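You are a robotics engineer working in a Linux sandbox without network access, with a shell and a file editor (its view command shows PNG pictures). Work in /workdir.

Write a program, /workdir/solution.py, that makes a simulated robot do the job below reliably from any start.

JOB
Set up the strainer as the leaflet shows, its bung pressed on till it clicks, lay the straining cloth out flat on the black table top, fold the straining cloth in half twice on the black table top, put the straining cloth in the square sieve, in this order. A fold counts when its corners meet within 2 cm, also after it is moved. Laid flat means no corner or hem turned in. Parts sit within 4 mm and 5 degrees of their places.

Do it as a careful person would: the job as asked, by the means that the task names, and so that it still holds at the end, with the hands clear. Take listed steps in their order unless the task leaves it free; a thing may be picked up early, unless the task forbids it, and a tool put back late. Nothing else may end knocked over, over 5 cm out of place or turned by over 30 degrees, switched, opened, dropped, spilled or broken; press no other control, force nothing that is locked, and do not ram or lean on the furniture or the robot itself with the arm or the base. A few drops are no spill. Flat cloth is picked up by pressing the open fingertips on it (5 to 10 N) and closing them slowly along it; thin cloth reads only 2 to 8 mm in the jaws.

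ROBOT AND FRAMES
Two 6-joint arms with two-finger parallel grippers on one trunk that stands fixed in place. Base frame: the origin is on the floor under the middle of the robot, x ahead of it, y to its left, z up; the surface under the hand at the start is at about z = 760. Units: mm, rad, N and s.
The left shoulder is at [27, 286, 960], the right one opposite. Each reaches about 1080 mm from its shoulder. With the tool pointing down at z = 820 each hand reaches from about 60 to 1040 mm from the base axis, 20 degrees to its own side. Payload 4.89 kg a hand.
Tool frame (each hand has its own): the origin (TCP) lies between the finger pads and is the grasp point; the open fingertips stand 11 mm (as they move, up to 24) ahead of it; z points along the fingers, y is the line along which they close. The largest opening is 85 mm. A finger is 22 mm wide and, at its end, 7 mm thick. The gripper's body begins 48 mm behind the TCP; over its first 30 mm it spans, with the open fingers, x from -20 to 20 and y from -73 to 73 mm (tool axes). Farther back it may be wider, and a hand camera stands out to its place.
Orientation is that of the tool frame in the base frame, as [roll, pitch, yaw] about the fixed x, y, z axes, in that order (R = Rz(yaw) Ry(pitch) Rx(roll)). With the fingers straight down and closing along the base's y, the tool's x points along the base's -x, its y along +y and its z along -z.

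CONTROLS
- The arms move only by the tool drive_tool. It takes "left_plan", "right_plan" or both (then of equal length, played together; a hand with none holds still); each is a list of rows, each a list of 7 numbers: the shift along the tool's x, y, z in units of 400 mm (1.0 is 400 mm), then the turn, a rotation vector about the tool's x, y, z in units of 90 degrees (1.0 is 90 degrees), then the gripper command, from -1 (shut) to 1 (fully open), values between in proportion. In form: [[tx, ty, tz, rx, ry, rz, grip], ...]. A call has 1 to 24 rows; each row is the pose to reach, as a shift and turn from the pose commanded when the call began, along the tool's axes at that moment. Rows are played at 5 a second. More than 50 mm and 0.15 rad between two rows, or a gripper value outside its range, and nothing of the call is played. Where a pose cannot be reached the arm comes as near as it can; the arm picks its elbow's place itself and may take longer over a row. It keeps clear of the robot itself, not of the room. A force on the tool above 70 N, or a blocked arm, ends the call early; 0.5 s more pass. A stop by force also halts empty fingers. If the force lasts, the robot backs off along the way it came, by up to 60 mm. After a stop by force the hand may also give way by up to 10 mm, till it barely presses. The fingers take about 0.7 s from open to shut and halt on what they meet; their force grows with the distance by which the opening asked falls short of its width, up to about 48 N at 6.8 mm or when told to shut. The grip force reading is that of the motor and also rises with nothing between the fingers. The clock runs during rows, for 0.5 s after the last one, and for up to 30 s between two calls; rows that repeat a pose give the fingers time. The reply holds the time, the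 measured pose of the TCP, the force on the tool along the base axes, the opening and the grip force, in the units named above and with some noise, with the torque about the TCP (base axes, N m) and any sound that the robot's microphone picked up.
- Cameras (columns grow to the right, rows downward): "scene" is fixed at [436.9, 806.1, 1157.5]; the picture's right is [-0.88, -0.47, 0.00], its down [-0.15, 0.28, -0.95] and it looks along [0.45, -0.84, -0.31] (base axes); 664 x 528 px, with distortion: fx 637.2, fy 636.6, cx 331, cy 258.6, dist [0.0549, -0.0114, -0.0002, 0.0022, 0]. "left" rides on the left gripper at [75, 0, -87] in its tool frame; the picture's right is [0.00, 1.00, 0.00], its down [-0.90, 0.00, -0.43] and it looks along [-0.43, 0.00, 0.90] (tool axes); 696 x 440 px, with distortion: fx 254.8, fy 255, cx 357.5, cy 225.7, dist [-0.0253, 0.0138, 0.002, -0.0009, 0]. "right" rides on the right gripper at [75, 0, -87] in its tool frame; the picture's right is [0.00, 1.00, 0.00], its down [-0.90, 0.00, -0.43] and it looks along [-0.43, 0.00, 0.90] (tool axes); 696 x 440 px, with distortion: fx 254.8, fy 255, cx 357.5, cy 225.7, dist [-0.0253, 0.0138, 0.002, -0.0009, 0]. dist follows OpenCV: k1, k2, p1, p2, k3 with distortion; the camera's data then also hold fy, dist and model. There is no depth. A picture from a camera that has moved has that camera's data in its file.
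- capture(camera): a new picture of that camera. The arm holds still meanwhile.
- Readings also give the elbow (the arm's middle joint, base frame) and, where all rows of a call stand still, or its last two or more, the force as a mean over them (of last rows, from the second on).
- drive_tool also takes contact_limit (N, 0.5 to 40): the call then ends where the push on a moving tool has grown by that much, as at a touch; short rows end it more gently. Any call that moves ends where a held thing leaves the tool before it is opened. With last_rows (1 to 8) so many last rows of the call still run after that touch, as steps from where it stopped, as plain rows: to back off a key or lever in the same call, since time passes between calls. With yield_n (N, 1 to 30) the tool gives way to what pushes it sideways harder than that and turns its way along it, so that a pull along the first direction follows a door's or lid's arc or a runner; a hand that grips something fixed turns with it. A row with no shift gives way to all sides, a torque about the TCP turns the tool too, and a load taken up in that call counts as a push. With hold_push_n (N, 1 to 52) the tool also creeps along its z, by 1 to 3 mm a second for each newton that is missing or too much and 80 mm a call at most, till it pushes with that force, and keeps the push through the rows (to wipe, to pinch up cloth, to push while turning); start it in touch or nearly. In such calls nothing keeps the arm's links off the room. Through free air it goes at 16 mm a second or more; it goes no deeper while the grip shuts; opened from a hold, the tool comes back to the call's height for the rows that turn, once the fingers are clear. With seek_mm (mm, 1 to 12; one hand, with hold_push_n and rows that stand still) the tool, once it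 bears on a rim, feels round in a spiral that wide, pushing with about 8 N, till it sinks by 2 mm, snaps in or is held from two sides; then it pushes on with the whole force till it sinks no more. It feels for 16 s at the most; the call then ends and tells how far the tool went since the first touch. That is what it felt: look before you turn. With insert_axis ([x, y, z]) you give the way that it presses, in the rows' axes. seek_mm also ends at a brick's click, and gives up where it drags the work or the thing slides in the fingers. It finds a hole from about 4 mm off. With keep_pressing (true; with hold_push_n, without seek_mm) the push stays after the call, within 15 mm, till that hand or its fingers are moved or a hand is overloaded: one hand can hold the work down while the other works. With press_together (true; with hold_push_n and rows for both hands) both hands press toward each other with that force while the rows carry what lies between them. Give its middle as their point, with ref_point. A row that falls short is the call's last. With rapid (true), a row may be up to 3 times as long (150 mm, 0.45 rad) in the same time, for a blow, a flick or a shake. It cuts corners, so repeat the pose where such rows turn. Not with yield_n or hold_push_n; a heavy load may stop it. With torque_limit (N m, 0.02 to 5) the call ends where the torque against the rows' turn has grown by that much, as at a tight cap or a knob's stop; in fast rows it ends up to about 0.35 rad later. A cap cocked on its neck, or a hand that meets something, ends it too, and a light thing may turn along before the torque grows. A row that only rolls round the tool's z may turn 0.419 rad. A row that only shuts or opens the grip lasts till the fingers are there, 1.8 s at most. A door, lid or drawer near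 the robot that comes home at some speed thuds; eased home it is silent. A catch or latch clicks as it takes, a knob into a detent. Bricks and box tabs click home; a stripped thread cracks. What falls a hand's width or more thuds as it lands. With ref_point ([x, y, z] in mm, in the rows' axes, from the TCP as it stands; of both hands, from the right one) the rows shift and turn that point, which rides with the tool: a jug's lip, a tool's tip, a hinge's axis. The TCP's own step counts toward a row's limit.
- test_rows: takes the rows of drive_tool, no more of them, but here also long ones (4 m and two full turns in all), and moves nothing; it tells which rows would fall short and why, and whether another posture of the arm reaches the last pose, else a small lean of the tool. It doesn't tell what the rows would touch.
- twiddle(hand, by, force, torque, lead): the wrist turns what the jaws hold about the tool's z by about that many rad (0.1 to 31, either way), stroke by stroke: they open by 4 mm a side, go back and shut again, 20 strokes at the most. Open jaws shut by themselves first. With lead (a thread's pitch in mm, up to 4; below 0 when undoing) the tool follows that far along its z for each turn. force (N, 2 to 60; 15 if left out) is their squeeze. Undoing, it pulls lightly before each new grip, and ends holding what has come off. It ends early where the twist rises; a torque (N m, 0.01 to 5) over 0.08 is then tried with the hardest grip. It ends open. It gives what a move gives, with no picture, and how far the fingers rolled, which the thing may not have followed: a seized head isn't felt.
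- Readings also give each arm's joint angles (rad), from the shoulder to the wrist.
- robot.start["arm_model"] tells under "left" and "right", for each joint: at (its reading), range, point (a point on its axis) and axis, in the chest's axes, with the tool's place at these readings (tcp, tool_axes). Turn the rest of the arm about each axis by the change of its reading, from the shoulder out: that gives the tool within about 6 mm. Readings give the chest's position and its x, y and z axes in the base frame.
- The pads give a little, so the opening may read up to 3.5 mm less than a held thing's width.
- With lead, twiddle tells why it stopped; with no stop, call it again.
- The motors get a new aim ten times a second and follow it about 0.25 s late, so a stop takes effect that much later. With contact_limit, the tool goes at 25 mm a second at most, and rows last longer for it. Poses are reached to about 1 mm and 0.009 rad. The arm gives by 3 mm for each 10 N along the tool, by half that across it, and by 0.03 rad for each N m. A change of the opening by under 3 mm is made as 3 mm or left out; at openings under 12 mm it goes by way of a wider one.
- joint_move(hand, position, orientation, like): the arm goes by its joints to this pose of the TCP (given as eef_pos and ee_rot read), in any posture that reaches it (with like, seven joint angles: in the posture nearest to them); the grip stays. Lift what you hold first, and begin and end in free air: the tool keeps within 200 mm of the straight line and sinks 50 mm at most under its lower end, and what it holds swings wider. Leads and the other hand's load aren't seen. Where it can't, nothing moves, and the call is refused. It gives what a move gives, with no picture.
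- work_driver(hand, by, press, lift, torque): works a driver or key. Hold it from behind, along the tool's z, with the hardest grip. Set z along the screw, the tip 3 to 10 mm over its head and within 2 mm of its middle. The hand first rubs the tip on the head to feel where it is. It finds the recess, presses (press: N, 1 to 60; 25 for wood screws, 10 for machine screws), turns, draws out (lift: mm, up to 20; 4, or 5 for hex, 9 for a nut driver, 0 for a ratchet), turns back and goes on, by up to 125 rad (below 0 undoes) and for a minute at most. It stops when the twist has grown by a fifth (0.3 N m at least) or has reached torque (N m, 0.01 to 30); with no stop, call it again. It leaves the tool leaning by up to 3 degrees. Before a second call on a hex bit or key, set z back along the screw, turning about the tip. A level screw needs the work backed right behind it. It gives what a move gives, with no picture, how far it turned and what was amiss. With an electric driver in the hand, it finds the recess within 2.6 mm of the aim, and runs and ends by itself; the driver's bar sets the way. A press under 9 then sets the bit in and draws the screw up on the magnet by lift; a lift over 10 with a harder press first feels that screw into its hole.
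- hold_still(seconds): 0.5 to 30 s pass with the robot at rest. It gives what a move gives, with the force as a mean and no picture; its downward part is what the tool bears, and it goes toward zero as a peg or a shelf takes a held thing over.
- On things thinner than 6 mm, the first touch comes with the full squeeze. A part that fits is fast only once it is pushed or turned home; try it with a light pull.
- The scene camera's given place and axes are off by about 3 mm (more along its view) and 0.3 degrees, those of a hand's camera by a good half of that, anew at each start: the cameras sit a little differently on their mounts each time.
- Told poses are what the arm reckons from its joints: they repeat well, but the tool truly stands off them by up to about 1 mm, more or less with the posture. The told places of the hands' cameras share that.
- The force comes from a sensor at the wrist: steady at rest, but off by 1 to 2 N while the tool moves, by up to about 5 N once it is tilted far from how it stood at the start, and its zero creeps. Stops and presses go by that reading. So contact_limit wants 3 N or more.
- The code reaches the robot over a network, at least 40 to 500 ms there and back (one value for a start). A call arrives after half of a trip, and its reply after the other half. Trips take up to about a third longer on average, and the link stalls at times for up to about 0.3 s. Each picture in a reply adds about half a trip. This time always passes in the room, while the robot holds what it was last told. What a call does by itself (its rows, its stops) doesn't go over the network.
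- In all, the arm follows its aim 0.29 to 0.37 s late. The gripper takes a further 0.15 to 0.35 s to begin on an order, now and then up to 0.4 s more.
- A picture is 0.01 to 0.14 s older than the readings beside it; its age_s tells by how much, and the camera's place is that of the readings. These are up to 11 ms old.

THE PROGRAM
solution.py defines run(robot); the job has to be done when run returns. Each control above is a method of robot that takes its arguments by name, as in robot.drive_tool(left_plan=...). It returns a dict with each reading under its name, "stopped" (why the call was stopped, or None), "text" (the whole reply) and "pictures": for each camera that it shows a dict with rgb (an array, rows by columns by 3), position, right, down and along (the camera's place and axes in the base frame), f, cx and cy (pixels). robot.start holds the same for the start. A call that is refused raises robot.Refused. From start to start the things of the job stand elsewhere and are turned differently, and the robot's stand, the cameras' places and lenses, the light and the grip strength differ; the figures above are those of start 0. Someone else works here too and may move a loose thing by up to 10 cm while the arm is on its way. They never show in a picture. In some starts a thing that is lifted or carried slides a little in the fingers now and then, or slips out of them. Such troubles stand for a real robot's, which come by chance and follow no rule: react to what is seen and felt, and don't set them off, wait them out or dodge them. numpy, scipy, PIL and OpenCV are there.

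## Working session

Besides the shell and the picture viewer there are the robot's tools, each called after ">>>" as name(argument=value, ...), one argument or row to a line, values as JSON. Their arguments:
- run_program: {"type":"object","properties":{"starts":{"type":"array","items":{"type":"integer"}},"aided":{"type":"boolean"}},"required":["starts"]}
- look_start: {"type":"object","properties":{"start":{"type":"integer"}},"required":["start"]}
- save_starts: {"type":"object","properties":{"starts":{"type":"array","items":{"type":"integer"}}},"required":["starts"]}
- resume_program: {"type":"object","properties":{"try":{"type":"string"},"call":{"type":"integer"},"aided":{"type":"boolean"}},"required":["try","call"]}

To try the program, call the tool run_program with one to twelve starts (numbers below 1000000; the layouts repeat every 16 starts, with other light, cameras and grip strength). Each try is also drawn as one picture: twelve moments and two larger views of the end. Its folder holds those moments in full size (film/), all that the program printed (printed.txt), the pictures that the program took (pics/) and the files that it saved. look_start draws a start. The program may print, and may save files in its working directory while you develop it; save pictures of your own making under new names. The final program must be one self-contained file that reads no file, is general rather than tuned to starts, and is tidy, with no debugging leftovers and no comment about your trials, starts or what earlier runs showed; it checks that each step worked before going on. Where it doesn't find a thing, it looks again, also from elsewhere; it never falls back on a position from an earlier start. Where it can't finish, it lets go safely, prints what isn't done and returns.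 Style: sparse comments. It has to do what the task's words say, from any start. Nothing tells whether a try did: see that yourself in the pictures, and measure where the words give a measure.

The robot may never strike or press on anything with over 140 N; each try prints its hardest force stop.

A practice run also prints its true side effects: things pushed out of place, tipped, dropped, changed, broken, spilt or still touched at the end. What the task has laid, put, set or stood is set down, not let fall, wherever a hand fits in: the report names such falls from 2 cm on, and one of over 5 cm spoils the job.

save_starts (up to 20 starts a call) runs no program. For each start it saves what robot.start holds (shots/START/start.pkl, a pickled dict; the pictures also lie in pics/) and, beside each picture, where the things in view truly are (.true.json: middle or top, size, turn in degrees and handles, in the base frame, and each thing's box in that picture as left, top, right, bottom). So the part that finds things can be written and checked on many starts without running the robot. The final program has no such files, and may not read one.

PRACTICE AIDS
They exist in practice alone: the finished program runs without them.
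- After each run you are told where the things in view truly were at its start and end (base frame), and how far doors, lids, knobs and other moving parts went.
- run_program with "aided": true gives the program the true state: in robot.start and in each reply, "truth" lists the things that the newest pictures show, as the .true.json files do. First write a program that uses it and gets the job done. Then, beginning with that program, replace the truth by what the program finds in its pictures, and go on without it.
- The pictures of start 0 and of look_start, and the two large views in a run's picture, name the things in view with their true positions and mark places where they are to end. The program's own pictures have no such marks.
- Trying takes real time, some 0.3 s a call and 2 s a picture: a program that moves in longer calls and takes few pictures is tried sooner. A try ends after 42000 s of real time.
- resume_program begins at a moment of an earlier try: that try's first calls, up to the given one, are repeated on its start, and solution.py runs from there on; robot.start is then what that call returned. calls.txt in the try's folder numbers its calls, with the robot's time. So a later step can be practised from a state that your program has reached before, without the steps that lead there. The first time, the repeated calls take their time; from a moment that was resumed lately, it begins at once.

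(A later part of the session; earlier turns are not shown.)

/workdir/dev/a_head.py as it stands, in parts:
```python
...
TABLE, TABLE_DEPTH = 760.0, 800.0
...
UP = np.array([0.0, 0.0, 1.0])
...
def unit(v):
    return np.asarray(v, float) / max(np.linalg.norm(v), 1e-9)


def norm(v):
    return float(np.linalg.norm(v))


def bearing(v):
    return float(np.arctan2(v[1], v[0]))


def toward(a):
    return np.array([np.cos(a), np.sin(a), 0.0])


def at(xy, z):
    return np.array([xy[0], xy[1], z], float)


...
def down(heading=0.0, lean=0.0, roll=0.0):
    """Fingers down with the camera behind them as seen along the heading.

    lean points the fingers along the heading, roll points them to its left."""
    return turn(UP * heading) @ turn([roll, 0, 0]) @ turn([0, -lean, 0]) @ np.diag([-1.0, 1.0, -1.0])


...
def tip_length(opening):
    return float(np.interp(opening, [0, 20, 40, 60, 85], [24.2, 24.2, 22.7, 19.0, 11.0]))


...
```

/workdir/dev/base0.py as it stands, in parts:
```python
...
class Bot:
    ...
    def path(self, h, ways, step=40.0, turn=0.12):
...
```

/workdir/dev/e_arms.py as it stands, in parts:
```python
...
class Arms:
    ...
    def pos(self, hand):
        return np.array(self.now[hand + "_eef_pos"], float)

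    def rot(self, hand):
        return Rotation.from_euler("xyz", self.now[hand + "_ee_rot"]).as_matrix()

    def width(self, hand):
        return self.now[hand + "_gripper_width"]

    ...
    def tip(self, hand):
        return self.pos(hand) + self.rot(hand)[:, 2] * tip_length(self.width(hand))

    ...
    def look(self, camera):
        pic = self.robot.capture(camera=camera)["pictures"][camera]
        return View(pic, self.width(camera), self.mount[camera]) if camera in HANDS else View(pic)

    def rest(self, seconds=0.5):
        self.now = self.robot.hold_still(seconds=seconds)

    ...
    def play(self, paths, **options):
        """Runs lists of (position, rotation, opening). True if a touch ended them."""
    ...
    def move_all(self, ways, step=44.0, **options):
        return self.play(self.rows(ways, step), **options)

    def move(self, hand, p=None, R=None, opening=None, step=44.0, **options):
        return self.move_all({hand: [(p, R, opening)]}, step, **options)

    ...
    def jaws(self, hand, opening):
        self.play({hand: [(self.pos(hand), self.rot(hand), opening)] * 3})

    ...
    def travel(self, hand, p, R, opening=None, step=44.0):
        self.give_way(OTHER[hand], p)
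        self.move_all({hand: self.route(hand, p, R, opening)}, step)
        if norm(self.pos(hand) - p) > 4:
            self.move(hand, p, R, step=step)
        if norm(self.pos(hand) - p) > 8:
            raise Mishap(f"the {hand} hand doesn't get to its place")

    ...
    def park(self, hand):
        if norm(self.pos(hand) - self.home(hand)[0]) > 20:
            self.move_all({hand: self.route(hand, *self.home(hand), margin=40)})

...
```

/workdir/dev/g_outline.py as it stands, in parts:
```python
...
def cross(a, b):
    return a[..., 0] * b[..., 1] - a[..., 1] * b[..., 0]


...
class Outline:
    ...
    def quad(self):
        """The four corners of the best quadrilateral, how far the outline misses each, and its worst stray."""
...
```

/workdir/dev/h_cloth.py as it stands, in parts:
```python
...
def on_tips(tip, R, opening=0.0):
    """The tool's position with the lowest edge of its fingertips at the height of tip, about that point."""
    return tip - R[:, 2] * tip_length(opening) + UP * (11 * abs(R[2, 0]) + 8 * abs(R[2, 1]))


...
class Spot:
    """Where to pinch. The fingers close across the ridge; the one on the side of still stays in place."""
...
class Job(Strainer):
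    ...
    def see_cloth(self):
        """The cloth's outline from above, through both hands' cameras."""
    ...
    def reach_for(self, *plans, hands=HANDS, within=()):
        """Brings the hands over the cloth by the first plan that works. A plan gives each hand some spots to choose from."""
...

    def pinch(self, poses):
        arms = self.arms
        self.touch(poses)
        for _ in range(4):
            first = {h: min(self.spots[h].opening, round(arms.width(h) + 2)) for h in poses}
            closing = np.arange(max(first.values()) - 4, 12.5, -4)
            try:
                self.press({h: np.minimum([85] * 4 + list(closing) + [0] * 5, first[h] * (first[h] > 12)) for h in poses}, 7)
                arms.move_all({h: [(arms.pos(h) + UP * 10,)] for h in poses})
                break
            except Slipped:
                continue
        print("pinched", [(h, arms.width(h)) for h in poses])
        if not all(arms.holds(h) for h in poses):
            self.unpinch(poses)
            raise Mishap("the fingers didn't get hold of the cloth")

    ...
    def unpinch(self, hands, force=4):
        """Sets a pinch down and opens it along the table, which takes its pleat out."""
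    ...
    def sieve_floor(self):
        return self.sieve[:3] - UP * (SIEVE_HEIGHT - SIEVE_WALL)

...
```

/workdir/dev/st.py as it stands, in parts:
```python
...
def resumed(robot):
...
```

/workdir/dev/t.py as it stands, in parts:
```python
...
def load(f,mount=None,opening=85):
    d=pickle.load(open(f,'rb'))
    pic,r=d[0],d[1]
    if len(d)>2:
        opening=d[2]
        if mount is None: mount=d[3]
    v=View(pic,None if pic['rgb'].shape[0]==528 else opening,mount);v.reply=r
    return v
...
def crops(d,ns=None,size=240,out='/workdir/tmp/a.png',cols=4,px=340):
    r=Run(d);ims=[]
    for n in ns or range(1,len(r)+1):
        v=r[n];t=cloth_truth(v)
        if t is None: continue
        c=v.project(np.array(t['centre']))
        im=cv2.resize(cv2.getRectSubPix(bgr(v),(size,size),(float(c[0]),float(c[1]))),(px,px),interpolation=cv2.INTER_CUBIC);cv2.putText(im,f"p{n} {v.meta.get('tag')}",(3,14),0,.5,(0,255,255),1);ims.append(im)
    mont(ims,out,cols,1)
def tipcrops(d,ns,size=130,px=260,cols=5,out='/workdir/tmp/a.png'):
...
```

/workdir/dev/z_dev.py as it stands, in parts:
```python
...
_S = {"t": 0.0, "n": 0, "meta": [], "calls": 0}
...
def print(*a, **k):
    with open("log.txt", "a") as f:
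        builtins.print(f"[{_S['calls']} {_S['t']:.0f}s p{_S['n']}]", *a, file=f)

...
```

```bash
cd /workdir; cat dev/t.py dev/z_dev.py dev/m15.py dev/m14.py dev/m9.py dev/m8.py dev/st.py dev/mk.sh; cat dev/lg; head -c 600 dev/stdata.py
```

```text
import sys,glob,json,pickle,time
sys.path.insert(0,'/workdir/dev')
for _f in sorted(glob.glob('/workdir/dev/[a-y]_*.py')): exec(compile(open(_f).read(),_f,'exec'))
from mont import mont
_S={}
np.set_printoptions(precision=2,suppress=True,linewidth=200)
def load(f,mount=None,opening=85):
    d=pickle.load(open(f,'rb'))
    pic,r=d[0],d[1]
    if len(d)>2:
        opening=d[2]
        if mount is None: mount=d[3]
    v=View(pic,None if pic['rgb'].shape[0]==528 else opening,mount);v.reply=r
    return v
def things(r,name): return [t for t in r['truth'] if t['name']==name and 'centre' in t]
def bgr(v): return v.rgb[...,::-1].copy()
def dots(im,px,col=(0,0,255),r=1):
    for p in np.atleast_2d(px):
        if np.isfinite(p).all(): cv2.circle(im,(int(p[0]*16),int(p[1]*16)),r*16,col,-1,cv2.LINE_AA,4)
    return im
class Run:
    def __init__(s,d):
        s.d=d if '/' in d else glob.glob(f'/workdir/runs/{d}')[0]
        s.meta=pickle.load(open(s.d+'/meta.pkl','rb'));s.files=sorted(glob.glob(s.d+'/pics/*.png'),key=lambda f:int(f.split('/')[-1].split('_')[0]))[-len(s.meta):]
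    def __len__(s): return len(s.meta)
    def __getitem__(s,n):
        n=n-1 if n>0 else n
        m=s.meta[n];pic=dict(m['pic']);pic['rgb']=cv2.imread(s.files[n])[...,::-1]
        v=View(pic,m['opening'],m['mount']);v.meta=m;v.truth=m['truth'];return v
    def show(s,ns,out='/workdir/tmp/a.png',cols=3,scale=.7):
        ims=[]
        for n in ns:
            im=cv2.imread(s.files[n-1 if n>0 else n]);cv2.putText(im,f'p{n}',(5,22),0,.8,(0,255,255),2);ims.append(im)
        mont(ims,out,cols,scale)
def topview(v,c,half=230,step=1.6,z=762):
    g=Grid((c[0]-half,c[1]-half),(c[0]+half,c[1]+half),step)
    im=np.ascontiguousarray(v.sample(v.rgb,g.plane(z))[::-1,::-1,::-1])
    to=lambda xy:(np.array(g.shape)-1-g.cell(xy))[...,::-1]
    return im,to
def sheet(pattern,tags,out='/workdir/tmp/a.png',cols=6,half=230,step=1.8,centre=None):
    ims=[]
    runs=sorted(glob.glob('/workdir/runs/'+pattern),key=lambda d:(d.split('/')[-1][:3],int(d.split('start')[-1])))
    for tag in tags:
        for d in runs:
            r=Run(d)
            for n,m in enumerate(r.meta):
                if m.get('tag')==tag:
                    v=r[n+1];t=[t for t in (v.truth or []) if t['name']=='straining cloth']
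                    if m['cam']=='scene':
                        c=v.project(np.array(t[0]['centre'])).astype(int);s=int(half/step)
                        im=cv2.getRectSubPix(bgr(v),(2*s,2*s),(float(c[0]),float(c[1])))
                    else:
                        im,to=topview(v,t[0]['centre'] if t else centre,half,step)
                        for i,k in enumerate(t[0]['own_corners'] if t else []):
                            p=to(v.on_plane(v.project(np.array(k)),762));dots(im,p,(0,0,255),2);cv2.putText(im,str(i),(int(p[0])+3,int(p[1])-3),0,.45,(255,0,0),1)
                    cv2.putText(im,f"{d.split('start')[-1]} {tag} p{n+1}",(3,14),0,.45,(0,255,255),1);ims.append(im)
    mont(ims,out,cols,1)
def table_of(r):
    views=[r[n] for n in range(1,5)]
    b=Bench.__new__(Bench);b.table=Table();t=b.table
    pan=search_pan(views);t.find_top(views);t.find_board(views);t.find_leaflet(views);b.set_pan(pan);t.trim_top()
    return t
def cloth_truth(v):
    t=[t for t in (v.truth or []) if t['name']=='straining cloth']
    return t[0] if t else None
def story(d,out='/workdir/tmp/a.png',cols=6,step=2.2,first=1,half=250,ret=False):
    r=Run(d);ims=[];last=None
    for n,m in enumerate(r.meta):
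        if n+1<first or not m.get('tag'): continue
        v=r[n+1];t=cloth_truth(v)
        if t is None: continue
        im,to=topview(v,t['centre'],half,step)
        for i,k in enumerate(t['own_corners']):
            p=to(v.on_plane(v.project(np.array(k)),762));dots(im,p,(0,0,255),2);cv2.putText(im,str(i),(int(p[0])+3,int(p[1])-3),0,.45,(255,0,0),1)
        cv2.putText(im,f"{d.split('start')[-1]} {m['tag']} p{n+1} {t['lies_open']}",(3,14),0,.45,(0,255,255),1);ims.append(im)
    if ret: return ims
    mont(ims,out,cols,1)
def stories(run,starts,cols=9,step=2.6,half=220,out='/workdir/tmp/a.png'):
    ims=[]
    for s in starts:
        r=Run(f'{run}_start{s}');a=[];last=None
        for n,m in enumerate(r.meta):
            if m.get('tag') not in ('see','sieve'): continue
            v=r[n+1];t=cloth_truth(v)
            if t is None: continue
            K=np.array(t['own_corners'])
            if last is not None and np.abs(K-last).max()<4: continue
            last=K
            im,to=topview(v,t['centre'],half,step)
            for i,k in enumerate(K):
                p=to(v.on_plane(v.project(k),762));dots(im,p,(0,0,255),2);cv2.putText(im,str(i),(int(p[0])+3,int(p[1])-3),0,.4,(255,0,0),1)
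            cv2.putText(im,f"{s} p{n+2} {t['lies_open']}",(3,12),0,.4,(0,255,255),1);a.append(im)
        if a: ims+=a+[np.zeros_like(a[0])]*((-len(a))%cols)
    mont(ims,out,cols,1)
import os
def fake_job(d):
    """A Job with the table of a run, and a robot that only records."""
    r=Run(d);st=pickle.load(open(r.d+'/state.pkl','rb')) if os.path.exists(r.d+'/state.pkl') else None
    class Rb:
        class Refused(Exception): pass
        start=dict(r.meta[-1]['now'],arm_model={"left": {"point": [[60, 420, 0]]}, "right": {"point": [[60, -420, 0]]}})
        def test_rows(s,**k): return {'text':''}
    job=Job(Rb())
    if st:
        job.table.__dict__.update(st['table']|{'grid':job.table.grid});job.pan,job.sieve=st['pan'],st['sieve'];job.table.edge=job.table.grid.xy[job.table.top][:,0].min()-4
    return r,job
def flats(runs,lo=0.9,hi=2):
    for d in runs:
        r,job=fake_job(d)
        if job.sieve is None: continue
        for n,m in enumerate(r.meta):
            if m.get('tag')=='see' and m['cam']=='left' and n+1<len(r):
                t=cloth_truth(r[n+1])
                if t and lo<t['lies_open']<hi:
                    job.cloth=at(t['centre'],TABLE);o=job.outline_in([r[n+1],r[n+2]])
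                    if o: yield d,n+1,r,job,o,t
def crops(d,ns=None,size=240,out='/workdir/tmp/a.png',cols=4,px=340):
    r=Run(d);ims=[]
    for n in ns or range(1,len(r)+1):
        v=r[n];t=cloth_truth(v)
        if t is None: continue
        c=v.project(np.array(t['centre']))
        im=cv2.resize(cv2.getRectSubPix(bgr(v),(size,size),(float(c[0]),float(c[1]))),(px,px),interpolation=cv2.INTER_CUBIC);cv2.putText(im,f"p{n} {v.meta.get('tag')}",(3,14),0,.5,(0,255,255),1);ims.append(im)
    mont(ims,out,cols,1)
def tipcrops(d,ns,size=130,px=260,cols=5,out='/workdir/tmp/a.png'):
    r=Run(d);ims=[]
    for n in ns:
        v=r[n];t=cloth_truth(v);K=np.array(t['own_corners']);c=v.project(K.mean(0))
        im=cv2.resize(cv2.getRectSubPix(bgr(v),(size,size),(float(c[0]),float(c[1]))),(px,px),interpolation=cv2.INTER_CUBIC)
        for i,k in enumerate(K):
            p=(v.project(k)-c)*px/size+px/2;dots(im,p,(0,0,255),2);cv2.putText(im,str(i),(int(p[0])+3,int(p[1])-3),0,.4,(255,0,0),1)
        cv2.putText(im,f"p{n} {v.meta.get('tag')}",(3,14),0,.5,(0,255,255),1);ims.append(im)
    mont(ims,out,cols,1)


import pickle, builtins, traceback, time, os, re
np.set_printoptions(precision=2, suppress=True, linewidth=200, legacy="1.25")
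_S = {"t": 0.0, "n": 0, "meta": [], "calls": 0}
_m = re.search(r"start(\d+)", os.getcwd())
START = int(_m.group(1)) if _m else -1

def print(*a, **k):
    with open("log.txt", "a") as f:
        builtins.print(f"[{_S['calls']} {_S['t']:.0f}s p{_S['n']}]", *a, file=f)

class Spy:
    def __init__(self, robot):
        self._r, self.start, self.Refused = robot, robot.start, robot.Refused
        self.truth = robot.start.get("truth")
        if "arm_model" not in self.start or "left_eef_pos" not in self.start:
            self.start = dict(self.hold_still(seconds=0.5))
            self.start["arm_model"] = {"left": {"point": [[60, 420, 0]]}, "right": {"point": [[60, -420, 0]]}}
    def __getattr__(self, name):
        f = getattr(self._r, name)
        def call(**k):
            r = f(**k)
            _S["calls"] += 1
            _S["t"] = r.get("time", _S["t"])
            if name == "capture":
                self.truth = r.get("truth"); self.pic = r["pictures"][k["camera"]]
            extra = [l for l in r["text"].split("\n") if not l.startswith(("left_", "right_", "chest", "time", "taken")) and "as much as was" not in l and "joints allow" not in l and "every row" not in l]
            if extra: print("   >>", " | ".join(extra)[:130 if name == "test_rows" else 300])
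            return r
        return call

_look = Arms.look
def _look2(self, camera):
    v = _look(self, camera)
    _S["n"] += 1
    pic = {k: x for k, x in self.robot.pic.items() if k != "rgb"}
    _S["meta"].append(dict(pic=pic, cam=camera, opening=self.width(camera) if camera in HANDS else None, mount=self.mount.get(camera),
                           truth=self.robot.truth, call=_S["calls"], tag=_S.pop("tag", None), now={k: x for k, x in self.now.items() if k not in ("pictures", "text", "truth", "arm_model")}))
    pickle.dump(_S["meta"], open("meta.pkl", "wb"))
    v.truth = self.robot.truth
    for t in v.truth or []:
        if t["name"] == "straining cloth" and _S.get("cloth"):
            K = np.array(t["own_corners"])
            print("   truth", K.astype(int).tolist(), t["top_z"], t["lies_open"], np.linalg.norm(K - np.roll(K, -1, 0), axis=1).astype(int))
    return v
Arms.look = _look2

def peek(job, tag=None):
    _S["tag"] = tag
    v = job.arms.look("scene")
    t = [t for t in v.truth or [] if t["name"] == "straining cloth"]
    return np.array(t[0]["own_corners"]) if t else None

_recover = Bench.recover
def _recover2(self):
    _S["mishaps"] = _S.get("mishaps", 0) + 1
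    if _S["mishaps"] > _S.get("cap", 7): raise GiveUp("dev cap")
    _recover(self)
Bench.recover = _recover2

def run(robot):
    try:
        main(Spy(robot))
    except BaseException:
        print(traceback.format_exc())
        builtins.print(traceback.format_exc().splitlines()[-1])



def main(robot):
    job = resumed(robot); a = job.arms
    job.cloth = np.array([520.0, 60.0, TABLE])
    corners = job.see_cloth().quad()[0]
    corner = max(corners, key=lambda c: c @ WHICH)
    out = at(unit(corner - corners.mean(0)), 0); side = np.cross(UP, out)
    def rep(tag, cam="left"):
        _S["tag"] = tag; _S["cloth"] = False
        v = a.look(cam)
        K = np.array([t for t in v.truth if t["name"] == "straining cloth"][0]["own_corners"])
        print(tag, a.width("left"), (K - K[0]).round().astype(int).tolist()[1:], K[0], "gap", round(max(norm(p - q) for p in K for q in K)))
    a.park("right")
    poses = job.reach_for([[SPOT(at(corner, TABLE), out)]], hands=["left"])
    rep("before")
    job.pinch(poses); rep("up")
    p = a.pos("left"); hang = 222 - norm(job.spots["left"].place[:2] - corner)
    a.move("left", at(p - out * 150, TABLE + hang + 70), step=15.0); rep("lifted", "scene")
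    p = p + [60, 0, -10]
    a.move_all({"left": [(p - out * 178 + UP * (hang + 8),), (p - out * 133 + UP * (hang - 32),)]}, 10.0); rep("touching", "scene")
    a.move_all({"left": [(p - out * 20 + UP * 30,), (p + UP * 14,)]}, 10.0); rep("laid", "scene")
    job.spots["left"].opening = 40
    job.unpinch(["left"], 3); rep("released")
    job.cloth = p - out * 85; job.cloth[2] = TABLE
    print(job.see_cloth().quad()[1:])

WHICH = [-1, -1]
SPOT = lambda c, out: Spot(c - out * 24, out, 72)


def main(robot):
    job = resumed(robot)
    job.folds, job.crease = 2, np.array([-1.0, 1.0, 0])
    job.cloth = np.array([520.0, 60.0, TABLE])
    _S["rounds"] = 2; _S["cap"] = 0; _S["grip"] = (36, 52)
    job.do_cloth()

def main(robot):
    job = resumed(robot)
    _S["rounds"] = 2; _S["cap"] = 1
    job.do_cloth()

def main(robot):
    job = Job(robot)
    job.set_up()
    _S["cloth"] = True; _S["rounds"] = 11; _S["mishaps"] = 0
    pickle.dump(dict(table=job.table.__dict__ | {"grid": None}, pan=job.pan, sieve=job.sieve, mount=job.arms.mount), open("state.pkl", "wb"))
    job.do_cloth()
import sys,base64,zlib,os
exec(open('/workdir/dev/t.py').read())
d='/workdir/runs/'+sys.argv[1]
if os.path.exists(d+'/state.pkl'): st=pickle.load(open(d+'/state.pkl','rb'))
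else:
    r=Run(d);t=table_of(r);b=Bench.__new__(Bench);b.table=t
    tr={x['name']:x for m in r.meta for x in (m['truth'] or []) if 'centre' in x}
    yaw=lambda x:np.radians([v for k,v in x.items() if 'turn' in k or 'yaw' in k][0])
    pan=np.r_[tr['straining pan']['centre'][:2],yaw(tr['straining pan'])];b.set_pan(pan)
    b.note_loose_things([r[n] for n in range(1,5)])
    sv=np.r_[tr['square sieve']['centre'][:2],844.5,pan[2],0,0]
    st=dict(table=t.__dict__|{'grid':None},pan=pan,sieve=sv,mount={m['cam']:m['mount'] for m in r.meta})
st['table']['leaflet']=st['table']['leaflet'].round()
open('/workdir/dev/stdata.py','w').write('''
def resumed(robot):
    import zlib, base64
    st = pickle.loads(zlib.decompress(base64.b64decode(%r)))
    job = Job(robot)
    job.table.__dict__.update(st["table"] | {"grid": job.table.grid})
    job.table.edge = job.table.grid.xy[job.table.top][:, 0].min() - 4
    job.pan, job.sieve, job.arms.mount = st["pan"], st["sieve"], st["mount"]
    job.table.mark("sieve", square(job.sieve, job.sieve[3], SIEVE_SIDE), job.sieve[2] - TABLE + 2)
    pickle.dump(st, open("state.pkl", "wb"))
    _S["cloth"] = True
    return job
''' % base64.b64encode(zlib.compress(pickle.dumps(st))))
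#!/bin/bash
cd /workdir; cat dev/[a-y]_*.py dev/z_dev.py $(for m in "$@"; do echo dev/$m.py; done) > solution.py; python3 -m py_compile solution.py && date
#!/bin/bash
# lg run starts... : cloth part of the logs
r=$1; shift
for s in "$@"; do echo == $s; grep -v "would fall\|stops so far\|^ \|Traceback\|^$" /workdir/runs/${r}_start$s/log.txt | awk '/quad/{f=1} f' | grep -v "truth\|corners\|>> " | sed -e 's/quad \[\[.*\]\] /Q /' -e 's/ [0-9]*s p/ p/' -e "s/[(),']//g" | cut -c1-${W:-150}; done

def resumed(robot):
    import zlib, base64
    st = pickle.loads(zlib.decompress(base64.b64decode(b'eJzt3V+M5fd5FvAzdhxHlosKWqEIVbAUZC0I3ISENiQFnzqkbrOsCW4DKX+S9dpOxu3G69rrRLGIODdex2hBkBxHSNysQOoFAqlISCAk5FFBAkUiBNTeVWhV9QqJcgFSRVFVYq+Dgp2f35kz77fPzHc+nws/s9Lu6Oj7Phd5Zi6yeder/2h1x5e3F27ec/3xK1ef2r7+5bs+99zTT24fvXn39WvPbm/+/mde+PyzX3rwM09ce+6pBz//wtXrTz/+3HOPf2l78/7PPPfUE9eeef76cy88cX37te3Ne974m9ub9z7z5J2/8rXtxdVL24/uXdm+vH1se+Hi3qVre5ceuOvGdv89N+958vqXnn3q9X9215X3b1/5yp2/cffNvb+5ffTRRz/+O9/2xn8urq5vr7zy8Ivn7l4BAAAAAAAAAAAAnC17J1v6eXhDugYTSZ9yoPTTTiR9yoHSTzuR9CkHSj/tRNKnHCj9tBNJn3Kg9NNOJH3Kgd
```

```bash
cd /workdir; cat runs/046_start9/log.txt | cut -c1-220; tail -22 runs/046_start9/calls.txt | cut -c1-140; ls runs/046_start9 runs/046_start9/pics
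```

```text
[2 573s p1]    truth [[601, -14, 761], [591, -18, 761], [599, -18, 770], [601, -10, 763]] 779.0 0.27 [10 12 10  4]
[3 573s p2]    truth [[601, -14, 761], [591, -18, 761], [599, -18, 770], [601, -10, 763]] 779.0 0.27 [10 12 10  4]
[3 573s p2] quad [[438.0, -19.0], [600.0, -20.0], [597.0, 142.0], [436.0, 139.0]] [162. 162. 161. 159.] [3. 4. 3. 1.] 3.0 0.268 0.0
[3 573s p2] ACT transfer
[5 577s p2] plan [0] [('left', array([581.,  -2.]), 0.0)]
[10 590s p2] pinched [('left', 3.1)]
[12 595s p3]    truth [[484, 94, 982], [477, 100, 984], [477, 102, 1024], [485, 94, 988]] 1024.0 0.13 [ 9 40 37  6]
[14 600s p4]    truth [[652, 446, 1069], [646, 453, 1070], [647, 454, 1110], [654, 446, 1075]] 1110.0 0.14 [ 9 40 36  6]
[16 602s p5]    truth [[651, 446, 1016], [645, 453, 1017], [646, 454, 1057], [653, 446, 1022]] 1057.0 0.14 [ 9 40 36  6]
[18 605s p6]    truth [[680, 412, 976], [674, 419, 977], [675, 420, 1018], [682, 412, 982]] 1018.0 0.14 [ 9 41 37  6]
[20 609s p7]    truth [[753, 326, 842], [747, 333, 843], [747, 335, 883], [755, 326, 848]] 883.0 0.21 [ 9 40 37  6]
[22 611s p8]    truth [[766, 310, 826], [760, 317, 827], [760, 318, 867], [767, 310, 832]] 867.0 0.21 [ 9 40 36  6]
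[27 622s p9]    truth [[775, 312, 814], [765, 313, 814], [762, 309, 850], [777, 310, 825]] 850.0 0.24 [10 36 29 11]
[27 622s p9] in sieve [160.9  165.41] 0.9578719565243252 0.0 (array([2.96, 0.97, 3.01, 1.84]), 11.213956264794255)
[27 622s p9] done: the cloth
309 579.6 s drive_tool
310 580.8 s drive_tool
311 582.7 s drive_tool
312 589.5 s drive_tool
313 590.5 s drive_tool
314 594.9 s drive_tool
315 595.0 s capture
316 600.2 s drive_tool
317 600.4 s capture
318 602.4 s drive_tool
319 602.5 s capture
320 604.6 s drive_tool
321 604.7 s capture
322 609.2 s drive_tool
323 609.3 s capture
324 610.8 s drive_tool
325 610.9 s capture
326 612.8 s drive_tool
327 617.4 s drive_tool
328 619.2 s drive_tool
329 621.9 s drive_tool
330 622.0 s capture
runs/046_start9:
calls.txt
film
film.png
log.txt
meta.pkl
pics
printed.txt
solution.py
state.pkl

runs/046_start9/pics:
348_right.json
348_right.png
351_left.json
351_left.png
352_right.json
352_right.png
361_scene.json
361_scene.png
363_scene.json
363_scene.png
365_scene.json
365_scene.png
367_scene.json
367_scene.png
369_scene.json
369_scene.png
371_scene.json
371_scene.png
376_left.json
376_left.png
```

```bash
cd /workdir; dev/py <<'E'
import glob
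for d in sorted(glob.glob('runs/0[2-4]*')):
    if not os.path.exists(d+'/meta.pkl'): continue
    try: meta=pickle.load(open(d+'/meta.pkl','rb'))
    except Exception as e: continue
    last=None
    for n,m in enumerate(meta):
        t=[t for t in (m.get('truth') or []) if t['name']=='straining cloth']
        if not t or 'own_corners' not in t[0]: continue
        K=np.array(t[0]['own_corners']);c=np.array(t[0]['centre'])
        g=max(norm(p-q) for p in K for q in K)
        if g<60 and K[:,2].max()<790 and (last is None or np.abs(K-last).max()>3):
            print(d,n+1,m.get('call'),m.get('tag'),'gap',round(g),(K-K[np.argmin(K[:,2])]).round().astype(int).tolist(),'out',unit((K.mean(0)-c)[:2]).round(1))
            last=K
E
```

```text
(no output)
```

```bash
cd /workdir; cat dev/py; dev/py <<'E'
import glob
for d in sorted(glob.glob('/workdir/runs/0[2-4]*')):
    if not os.path.exists(d+'/meta.pkl'): continue
    try: meta=pickle.load(open(d+'/meta.pkl','rb'))
    except Exception as e: print(d,e); continue
    last=None
    for n,m in enumerate(meta):
        t=[t for t in (m.get('truth') or []) if t['name']=='straining cloth']
        if not t or 'own_corners' not in t[0]: continue
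        K=np.array(t[0]['own_corners']);c=np.array(t[0]['centre'])
        g=max(norm(p-q) for p in K for q in K)
        if g<60 and K[:,2].min()<775 and (last is None or np.abs(K-last).max()>3):
            print(d[-12:],n+1,m.get('call'),m.get('tag'),'gap',round(g),(K-K[np.argmin(K[:,2])]).round().astype(int).tolist(),'out',unit((K.mean(0)-c)[:2]).round(1))
            last=K
E
```

```text
#!/bin/bash
cd /workdir/dev; (echo "from t import *; from t import _S"; cat) | python3 -
/021_start17 4 16 fold2 gap 30 [[-1, -4, 5], [-6, -19, 23], [0, 0, 0], [-8, -5, 8]] out [-0.7  0.7]
/022_start17 3 11 laid gap 53 [[21, -27, 26], [10, -50, 15], [0, 0, 0], [-4, -6, 10]] out [-0.7  0.7]
/022_start17 4 16 fold2 gap 43 [[22, -7, 9], [8, -26, 33], [0, 0, 0], [-5, -6, 11]] out [-0.6  0.8]
/023_start17 1 1 start gap 30 [[-1, -4, 5], [-6, -19, 23], [0, 0, 0], [-8, -5, 8]] out [-0.7  0.7]
/024_start17 1 1 start gap 30 [[-1, -4, 5], [-6, -19, 23], [0, 0, 0], [-8, -5, 8]] out [-0.7  0.7]
/024_start17 4 13 laid gap 37 [[0, 0, 0], [11, 0, 20], [0, 30, 3], [9, 30, 20]] out [-0.9  0.5]
/024_start17 5 18 fold2 gap 40 [[0, 0, 0], [11, -5, 20], [1, 28, 3], [8, 35, 15]] out [-0.9  0.5]
/025_start17 1 1 start gap 30 [[-1, -4, 5], [-6, -19, 23], [0, 0, 0], [-8, -5, 8]] out [-0.7  0.7]
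/026_start17 1 1 start gap 30 [[-1, -4, 5], [-6, -19, 23], [0, 0, 0], [-8, -5, 8]] out [-0.7  0.7]
/027_start17 1 1 start gap 30 [[-1, -4, 5], [-6, -19, 23], [0, 0, 0], [-8, -5, 8]] out [-0.7  0.7]
/027_start17 2 7 s gap 26 [[-4, -2, 5], [-11, -10, 21], [0, 0, 0], [-10, -2, 6]] out [-0.6  0.8]
/028_start17 1 1 start gap 30 [[-1, -4, 5], [-6, -19, 23], [0, 0, 0], [-8, -5, 8]] out [-0.7  0.7]
/028_start17 2 8 s gap 26 [[-2, -2, 5], [-6, -15, 21], [0, 0, 0], [-10, -3, 7]] out [-0.6  0.8]
/028_start17 3 14 s gap 27 [[-2, -3, 5], [-6, -16, 21], [0, 0, 0], [-9, -4, 7]] out [-0.6  0.8]
/028_start17 4 20 s gap 25 [[-4, -2, 4], [-8, -14, 19], [0, 0, 0], [-10, -3, 4]] out [-0.7  0.7]
/035_start17 2 9 hang gap 49 [[-12, -33, 5], [-13, -20, 2], [0, 0, 0], [-31, 12, 0]] out [ 1.  -0.1]
/035_start17 3 11 laid gap 24 [[-12, 2, 10], [-12, -2, 9], [0, 0, 0], [-16, 18, 1]] out [ 0.6 -0.8]
/036_start17 2 11 hang gap 41 [[-3, -28, 4], [-1, -23, 3], [0, 0, 0], [-1, 12, 12]] out [1. 0.]
s/043_start9 69 302 see gap 13 [[0, 0, 0], [-10, -4, 0], [-2, -4, 9], [0, 4, 2]] out [ 0.7 -0.7]
s/045_start3 67 274 see gap 24 [[0, -3, 3], [0, 0, 0], [-19, -15, 0], [-3, -5, 3]] out [ 0.7 -0.7]
s/046_start9 1 2 see gap 13 [[0, 0, 0], [-10, -4, 0], [-2, -4, 9], [0, 4, 2]] out [ 0.7 -0.7]
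s/047_start9 1 2 see gap 13 [[0, 0, 0], [-10, -4, 0], [-2, -4, 9], [0, 4, 2]] out [ 0.7 -0.7]
s/048_start9 1 2 see gap 13 [[0, 0, 0], [-10, -4, 0], [-2, -4, 9], [0, 4, 2]] out [ 0.7 -0.7]
s/048_start9 4 11 closing gap 18 [[0, 0, 0], [-6, -1, 0], [-2, 4, 17], [-3, 3, 3]] out [ 0.7 -0.7]
s/048_start9 5 13 closing gap 23 [[5, 0, 1], [0, 0, 0], [-1, 8, 22], [-2, 0, 5]] out [ 0.7 -0.7]
s/048_start9 6 15 closing gap 28 [[5, 4, 1], [0, 0, 0], [-5, 13, 24], [-2, 2, 6]] out [ 0.7 -0.7]
s/048_start9 7 17 shut gap 29 [[0, -1, 1], [0, 0, 0], [-9, 9, 26], [-2, 1, 7]] out [ 0.7 -0.7]
s/048_start9 8 19 up gap 36 [[0, 4, 7], [0, 0, 0], [-10, 16, 31], [-2, 7, 12]] out [ 0.7 -0.7]
s/048_start9 10 24 laid gap 33 [[29, 3, 12], [0, 0, 0], [11, 4, 31], [27, 6, 17]] out [ 0.7 -0.7]
s/048_start9 11 28 released gap 29 [[0, 0, 0], [-28, -8, 0], [-21, -8, 13], [-6, -3, 0]] out [ 0.7 -0.7]
s/049_start9 1 2 see gap 13 [[0, 0, 0], [-10, -4, 0], [-2, -4, 9], [0, 4, 2]] out [ 0.7 -0.7]
s/049_start9 4 12 up gap 13 [[0, 0, 0], [-10, -2, 0], [-4, -4, 8], [1, 4, 1]] out [ 0.6 -0.8]
s/049_start9 7 18 laid gap 43 [[2, 1, 1], [0, 0, 0], [30, -30, 4], [30, -16, 1]] out [ 0.5 -0.9]
s/049_start9 8 22 released gap 45 [[3, 0, 1], [0, 0, 0], [38, -24, 4], [36, -11, 1]] out [ 0.5 -0.8]
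```

```bash
cd /workdir; cat > dev/m16.py <<'E'


def main(robot):
    job = resumed(robot); a = job.arms
    job.cloth = np.array([520.0, 60.0, TABLE])
    corners = job.see_cloth().quad()[0]
    corner = max(corners, key=lambda c: c @ [1, -1])
    out = at(unit(corner - corners.mean(0)), 0); side = np.cross(UP, out)
    F = np.array([out, side, UP])
    def rep(tag, cam="left"):
        _S["tag"] = tag; _S["cloth"] = False
        v = a.look(cam)
        K = np.array([t for t in v.truth if t["name"] == "straining cloth"][0]["own_corners"])
        print(tag, a.width("left"), ((K - a.tip("left")) @ F.T).round().astype(int).tolist(), "z", K[:, 2], "gap", round(max(norm(p - q) for p in K for q in K)))
    EXP(job, a, at(corner, TABLE), out, side, rep)

def carry(job, a, out, rep, hang):
    p = a.pos("left")
    a.move("left", at(p - out * 150, TABLE + hang + 70), step=15.0); rep("lifted", "scene")
    p = p + [0, 0, -10]
    a.move_all({"left": [(p - out * 178 + UP * (hang + 8),), (p - out * 133 + UP * (hang - 32),), (p - out * 20 + UP * 30,), (p + UP * 14,)]}, 10.0); rep("laid", "scene")

E
cat > dev/x.py <<'E'
def EXP(job, a, c, out, side, rep):
    a.park("right")
    poses = job.reach_for([[Spot(c - out * 26, out, 76)]], hands=["left"])
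    rep("before")
    job.pinch(poses); rep("up")
    carry(job, a, out, rep, 196)
    job.spots["left"].opening = 40
    job.unpinch(["left"], 3); rep("released")
    R = a.rot("left")
    for k in range(2):
        a.move("left", on_tips(c - out * 55 + UP * 50, R), R, 0.0)
        a.move_all({"left": [(on_tips(c - out * 55 + UP * 14, R),), (on_tips(c - out * 14 + UP * 9, R),)]}, 6.0); rep("stroked")
        a.move("left", a.pos("left") - UP * 12, step=3.0, contact_limit=6); a.rest(1.0 + 4 * k); rep("pressed")
        a.move("left", a.pos("left") + UP * 60, step=15.0); rep("patted")
E
dev/mk.sh stdata m16 x
```

```text
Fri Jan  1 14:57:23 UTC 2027
```

>>> resume_program(
  try="043_start9",
  call=303,
  aided=true,
)

```text
start 9: the program ran to its end; ended at 636 s after 37 calls; force stops 0; side effects: none; picture: runs/050_start9/film.png
truly, at the start (base frame, mm): straining pan middle [709.0, 381.0, 790.0], turned 85.0 degrees; support bar middle [436.0, -344.0, 781.0], turned -92.0 degrees; support bar middle [481.0, -345.0, 781.0], turned -92.0 degrees; support bar middle [527.0, -347.0, 781.0], turned -92.0 degrees; square sieve middle [721.0, -437.0, 786.0], turned -57.0 degrees; drain bung middle [530.0, 333.0, 772.0], turned -34.0 degrees; straining cloth middle [670.0, -17.0, 781.0], its own corners [[660.0, -47.0, 767.0], [764.0, -8.0, 774.0], [735.0, 29.0, 761.0], [525.0, -21.0, 761.0]], 28% lying open; black table top top [625.0, 50.0, 760.0], turned 0.0 degrees; square sieve top [721.0, -437.0, 772.0], turned -57.0 degrees; sieve board middle [603.0, -349.0, 768.0], turned -92.0 degrees; aluminium guide bar middle [650.0, 580.0, 769.0], turned -2.0 degrees; strainer leaflet middle [916.0, -45.0, 893.0], turned -89.0 degrees
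truly, at the end (base frame, mm): straining pan middle [709.0, 381.0, 790.0], turned 85.0 degrees; support bar middle [780.0, 375.0, 803.0], turned -95.0 degrees; support bar middle [710.0, 381.0, 803.0], turned -95.0 degrees; support bar middle [640.0, 386.0, 803.0], turned -95.0 degrees; square sieve middle [709.0, 380.0, 827.0], turned -95.0 degrees; straining cloth middle [534.0, 47.0, 768.0], its own corners [[615.0, -6.0, 761.0], [581.0, -22.0, 761.0], [607.0, -32.0, 771.0], [594.0, -9.0, 764.0]], 25% lying open; black table top top [625.0, 50.0, 760.0], turned 0.0 degrees; square sieve top [709.0, 380.0, 813.0], turned 85.0 degrees; strainer leaflet middle [916.0, -45.0, 893.0], turned -89.0 degrees; sieve board middle [603.0, -349.0, 768.0], turned -92.0 degrees
```

```bash
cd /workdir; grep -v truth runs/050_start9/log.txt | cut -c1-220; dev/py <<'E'
r=Run('050_start9');print(len(r))
tipcrops('050_start9',[3,4,7,8,9,10,11,12,13],size=150,px=280)
E
```

```text
[5 576s p2] plan [0] [('left', array([584.,  -1.]), 0.0)]
[7 580s p3] before 76.0 [[20, 3, -60], [16, -6, -60], [22, -1, -51], [18, 6, -58]] z [761. 761. 770. 763.] gap 13
[11 590s p3] pinched [('left', 2.5)]
[12 590s p4] up 2.5 [[10, 1, 1], [5, 0, 1], [-7, 0, 36], [-3, -1, 12]] z [768. 768. 803. 779.] gap 39
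[14 595s p5] lifted 2.5 [[9, 0, 0], [4, 0, 1], [-7, 0, 36], [-4, -1, 12]] z [1003. 1004. 1039. 1015.] gap 40
[17 604s p6] laid 2.5 [[10, 0, 0], [4, 0, 0], [-6, -1, 36], [-3, -1, 11]] z [771. 771. 807. 782.] gap 40
[21 611s p7] released 43.7 [[12, 0, -67], [6, -3, -67], [4, 0, -36], [1, 2, -55]] z [761. 761. 792. 773.] gap 32
[24 617s p8] stroked 0.0 [[14, 17, -8], [1, -16, -8], [27, -5, 0], [1, 3, -6]] z [761. 761. 769. 763.] gap 36
[27 620s p9] pressed 0.0 [[14, 17, -3], [0, -17, -2], [28, -6, 8], [-1, 3, -2]] z [760. 761. 771. 761.] gap 36
[29 622s p10] patted 0.0 [[14, 17, -61], [1, -17, -61], [26, -5, -52], [-1, 2, -58]] z [761. 761. 770. 764.] gap 36
[32 627s p11] stroked 0.0 [[15, 18, -7], [1, -17, -7], [28, -6, 2], [1, 3, -5]] z [761. 761. 770. 763.] gap 37
[35 634s p12] pressed 0.0 [[15, 19, -3], [1, -16, -2], [30, -6, 6], [0, 4, -2]] z [760. 761. 769. 761.] gap 38
[37 636s p13] patted 0.0 [[14, 19, -61], [1, -16, -61], [26, -5, -51], [1, 2, -58]] z [761. 761. 771. 764.] gap 38
13
```

View /workdir/tmp/a.png

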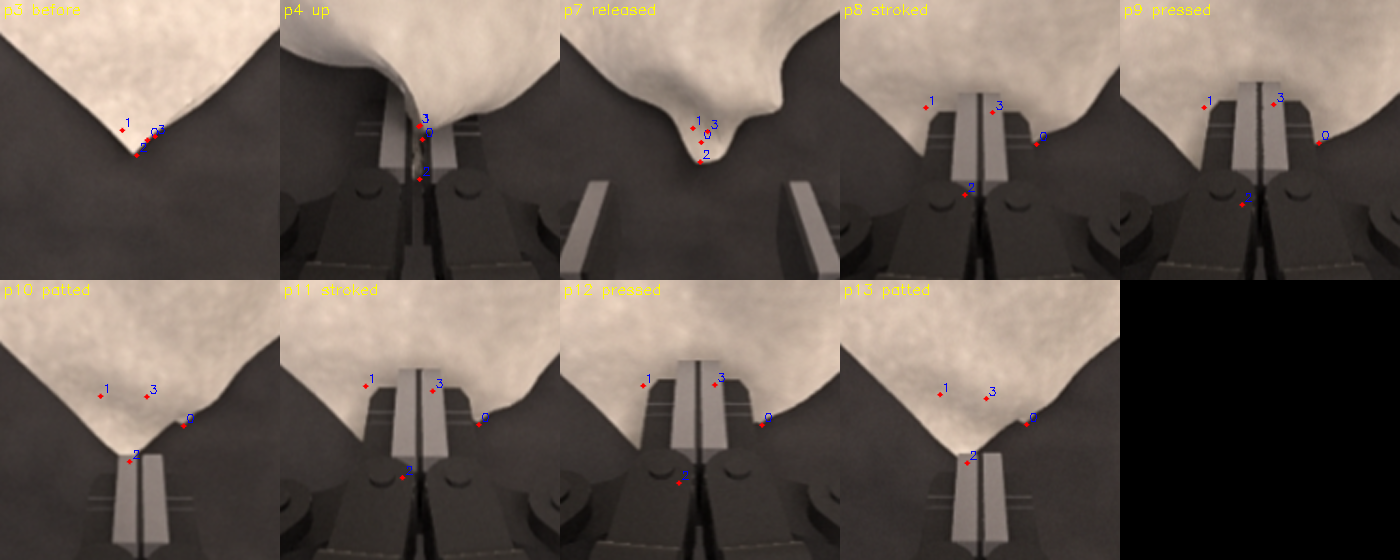

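```bash
cd /workdir
python3 - <<'E'
import re
s=open('/workdir/dev/h_cloth.py').read()
s=s.replace("def pinch(self, poses):","def pinch(self, poses, force=7):").replace("for h in poses}, 7)","for h in poses}, force)")
open('/workdir/dev/h_cloth.py','w').write(s)
s=open('/workdir/dev/m16.py').read()
s=s.replace('((K - a.tip("left")) @ F.T).round().astype(int).tolist(), "z", K[:, 2], "gap"','(K - a.tip("left") * REL - [600, -20, 760] * np.array(1 - REL)).round().astype(int).tolist(), "gap"')
s=s.replace("    EXP(job","    job.corners = corners\n    EXP(job")+"REL = 0\n"
open('/workdir/dev/m16.py','w').write(s)
E
cat > dev/x.py <<'E'
def EXP(job, a, c, out, side, rep):
    a.park("right")
    poses = job.reach_for([[Spot(np.array([437 + 60, 60, TABLE]), np.array([1.0, 0, 0]), 80)]], hands=["left"])
    rep("before")
    job.pinch(poses, 12); rep("up"); rep("up", "scene")
    a.move("left", a.pos("left") + UP * 40, step=8.0); rep("lift40", "scene")
    a.move("left", a.pos("left") + UP * 100, step=10.0); rep("lift140", "scene"); rep("lift140")
    a.move("left", a.pos("left") - UP * 135, step=10.0); rep("down", "scene")
    job.spots["left"].opening = 78
    job.unpinch(["left"], 4); rep("released"); rep("released", "scene")
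E
dev/mk.sh stdata m16 x
```

```text
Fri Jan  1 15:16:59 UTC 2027
```

>>> resume_program(
  try="043_start9",
  call=303,
  aided=true,
)

```text
start 9: the program ran to its end; ended at 617 s after 26 calls; force stops 0; side effects: none; picture: runs/051_start9/film.png
truly, at the start (base frame, mm): straining pan middle [709.0, 381.0, 790.0], turned 85.0 degrees; support bar middle [436.0, -344.0, 781.0], turned -92.0 degrees; support bar middle [481.0, -345.0, 781.0], turned -92.0 degrees; support bar middle [527.0, -347.0, 781.0], turned -92.0 degrees; square sieve middle [721.0, -437.0, 786.0], turned -57.0 degrees; drain bung middle [530.0, 333.0, 772.0], turned -34.0 degrees; straining cloth middle [670.0, -17.0, 781.0], its own corners [[660.0, -47.0, 767.0], [764.0, -8.0, 774.0], [735.0, 29.0, 761.0], [525.0, -21.0, 761.0]], 28% lying open; black table top top [625.0, 50.0, 760.0], turned 0.0 degrees; square sieve top [721.0, -437.0, 772.0], turned -57.0 degrees; sieve board middle [603.0, -349.0, 768.0], turned -92.0 degrees; aluminium guide bar middle [650.0, 580.0, 769.0], turned -2.0 degrees; strainer leaflet middle [916.0, -45.0, 893.0], turned -89.0 degrees
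truly, at the end (base frame, mm): straining pan middle [709.0, 381.0, 790.0], turned 85.0 degrees; support bar middle [780.0, 375.0, 803.0], turned -95.0 degrees; support bar middle [710.0, 381.0, 803.0], turned -95.0 degrees; support bar middle [640.0, 386.0, 803.0], turned -95.0 degrees; square sieve middle [709.0, 380.0, 827.0], turned -95.0 degrees; straining cloth middle [516.0, 50.0, 770.0], its own corners [[572.0, -17.0, 761.0], [545.0, 38.0, 761.0], [585.0, -18.0, 767.0], [581.0, -13.0, 761.0]], 22% lying open; black table top top [625.0, 50.0, 760.0], turned 0.0 degrees; square sieve top [709.0, 380.0, 813.0], turned 85.0 degrees; sieve board middle [603.0, -349.0, 768.0], turned -92.0 degrees; strainer leaflet middle [916.0, -45.0, 893.0], turned -89.0 degrees
```

```bash
cd /workdir; d=$(ls runs | tail -1); echo $d; grep -v truth runs/$d/log.txt | cut -c1-200; dev/py <<E
crops('$d',range(3,len(Run('$d'))+1),size=260,cols=5,px=280)
E
```

```text
051_start9
[5 576s p2] plan [0] [('left', array([497.,  60.]), 0.0)]
[7 579s p3] before 80.0 [[1, 6, 1], [-9, 2, 1], [-1, 2, 10], [1, 10, 3]] gap 13
[12 598s p3] pinched [('left', 6.5)]
[13 598s p4] up 6.5 [[-13, 12, 1], [-20, 9, 1], [-24, 5, 13], [-13, 15, 2]] gap 18
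[14 598s p5] up 6.5 [[-13, 12, 1], [-20, 9, 1], [-24, 5, 13], [-13, 15, 2]] gap 18
[16 600s p6] lift40 3.7 [[-11, 37, 1], [-29, 12, 1], [-22, 19, 6], [-12, 37, 2]] gap 31
[18 603s p7] lift140 3.7 [[-49, 37, 76], [-45, 63, 42], [-54, 22, 82], [-48, 37, 80]] gap 58
[19 603s p8] lift140 3.7 [[-49, 37, 76], [-44, 65, 42], [-54, 22, 82], [-48, 38, 80]] gap 60
[21 607s p9] down 3.7 [[-53, 9, 1], [-49, 65, 0], [-53, 1, 3], [-46, 10, 1]] gap 64
[25 616s p10] released 81.5 [[-28, 3, 1], [-55, 58, 1], [-15, 2, 7], [-19, 7, 1]] gap 69
[26 616s p11] released 81.5 [[-28, 3, 1], [-55, 58, 1], [-15, 2, 7], [-19, 7, 1]] gap 69
```

View /workdir/tmp/a.png

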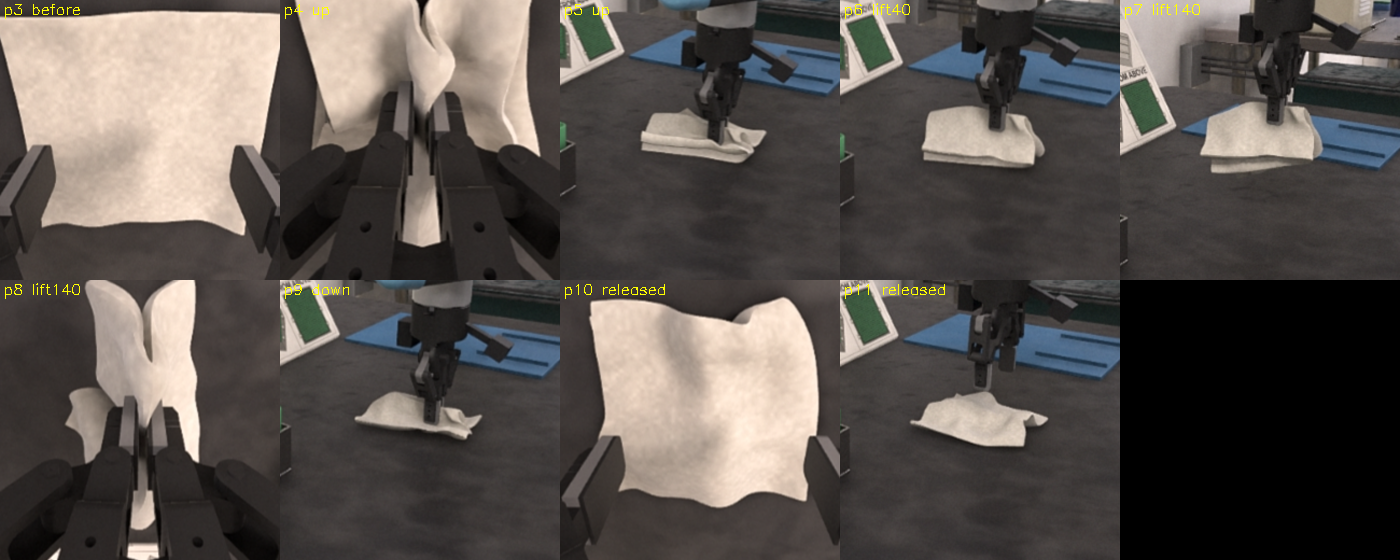

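```bash
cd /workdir
cat > dev/x.py <<'E'
def EXP(job, a, c, out, side, rep):
    a.park("right")
    X = np.array([1.0, 0, 0]); edge = np.array([437.0, 60, TABLE])
    a.travel("left", edge + [0, 130, 50], down(-np.pi / 2, 0.9), 85.0); rep("side")
    w, th = 40, 0.2
    R = down(-np.pi / 2, 0, th)
    y = R[:, 1] * np.sign(R[:, 1] @ X)
    def pose(x, w, h=0.0):
        return edge + X * x + UP * h + y * (w / 2 + 7) - X * 7 - R[:, 2] * tip_length(w)
    a.travel("left", pose(-6, w, 40), R, w); a.move("left", pose(-6, w, 10), step=15.0)
    a.move("left", pose(-6, w, -8), step=3.0, contact_limit=4); rep("touch")
    d = a.pos("left") - pose(-6, w); print("d", d)
    ws = [40] * 3 + list(range(36, 12, -4)) + [0] * 5
    rows = [(pose(-6 + 40 - ws[max(k - 1, 0)], ws[max(k - 1, 0)]) + d + R[:, 0] * 0.3 * (k % 2) * (k < len(ws) - 2), R, x) for k, x in enumerate(ws)]
    a.play({"left": rows}, hold_push_n=5); rep("shut"); rep("shut", "scene")
    p = a.pos("left")
    a.move("left", p + UP * 15, step=8.0); rep("up")
    R = down(-np.pi / 2)
    a.move("left", p + UP * 170 + X * 100, R, step=12.0); rep("lifted", "scene"); rep("lifted")
    best = None
    for k in range(4):
        way = toward(job.sieve[3] + k * np.pi / 2)
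        if way @ [-1, 0.2, 0] > 0.7: break
    R = down(bearing(way) + np.pi / 2)
    f = job.sieve_floor()
    st = [(-135, 190), (-135, 135), (-60, 125), (20, 70), (52, 25), (60, 8)]
    path = [(on_tips(f + way * x + UP * h, R), R) for x, h in st]
    a.move_all({"left": [(at(a.pos("left"), path[0][0][2]),), path[0]]}, 22.0)
    for q in path[1:]:
        a.move_all({"left": [q]}, 10.0); rep("in", "scene")
    a.jaws("left", 30); a.move("left", a.pos("left") + UP * 80, step=12.0); rep("released"); rep("released", "scene")
E
dev/mk.sh stdata m16 x; cat > dev/show <<'E'
#!/bin/bash
# show [size] [first]: log and crops of the last run
cd /workdir; d=$(ls runs | tail -1); echo $d; grep -v truth runs/$d/log.txt | cut -c1-200; dev/py <<F
crops('$d',range(${2:-3},len(Run('$d'))+1),size=${1:-240},cols=5,px=280)
F
E
chmod +x dev/show
```

```text
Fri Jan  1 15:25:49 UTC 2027
```

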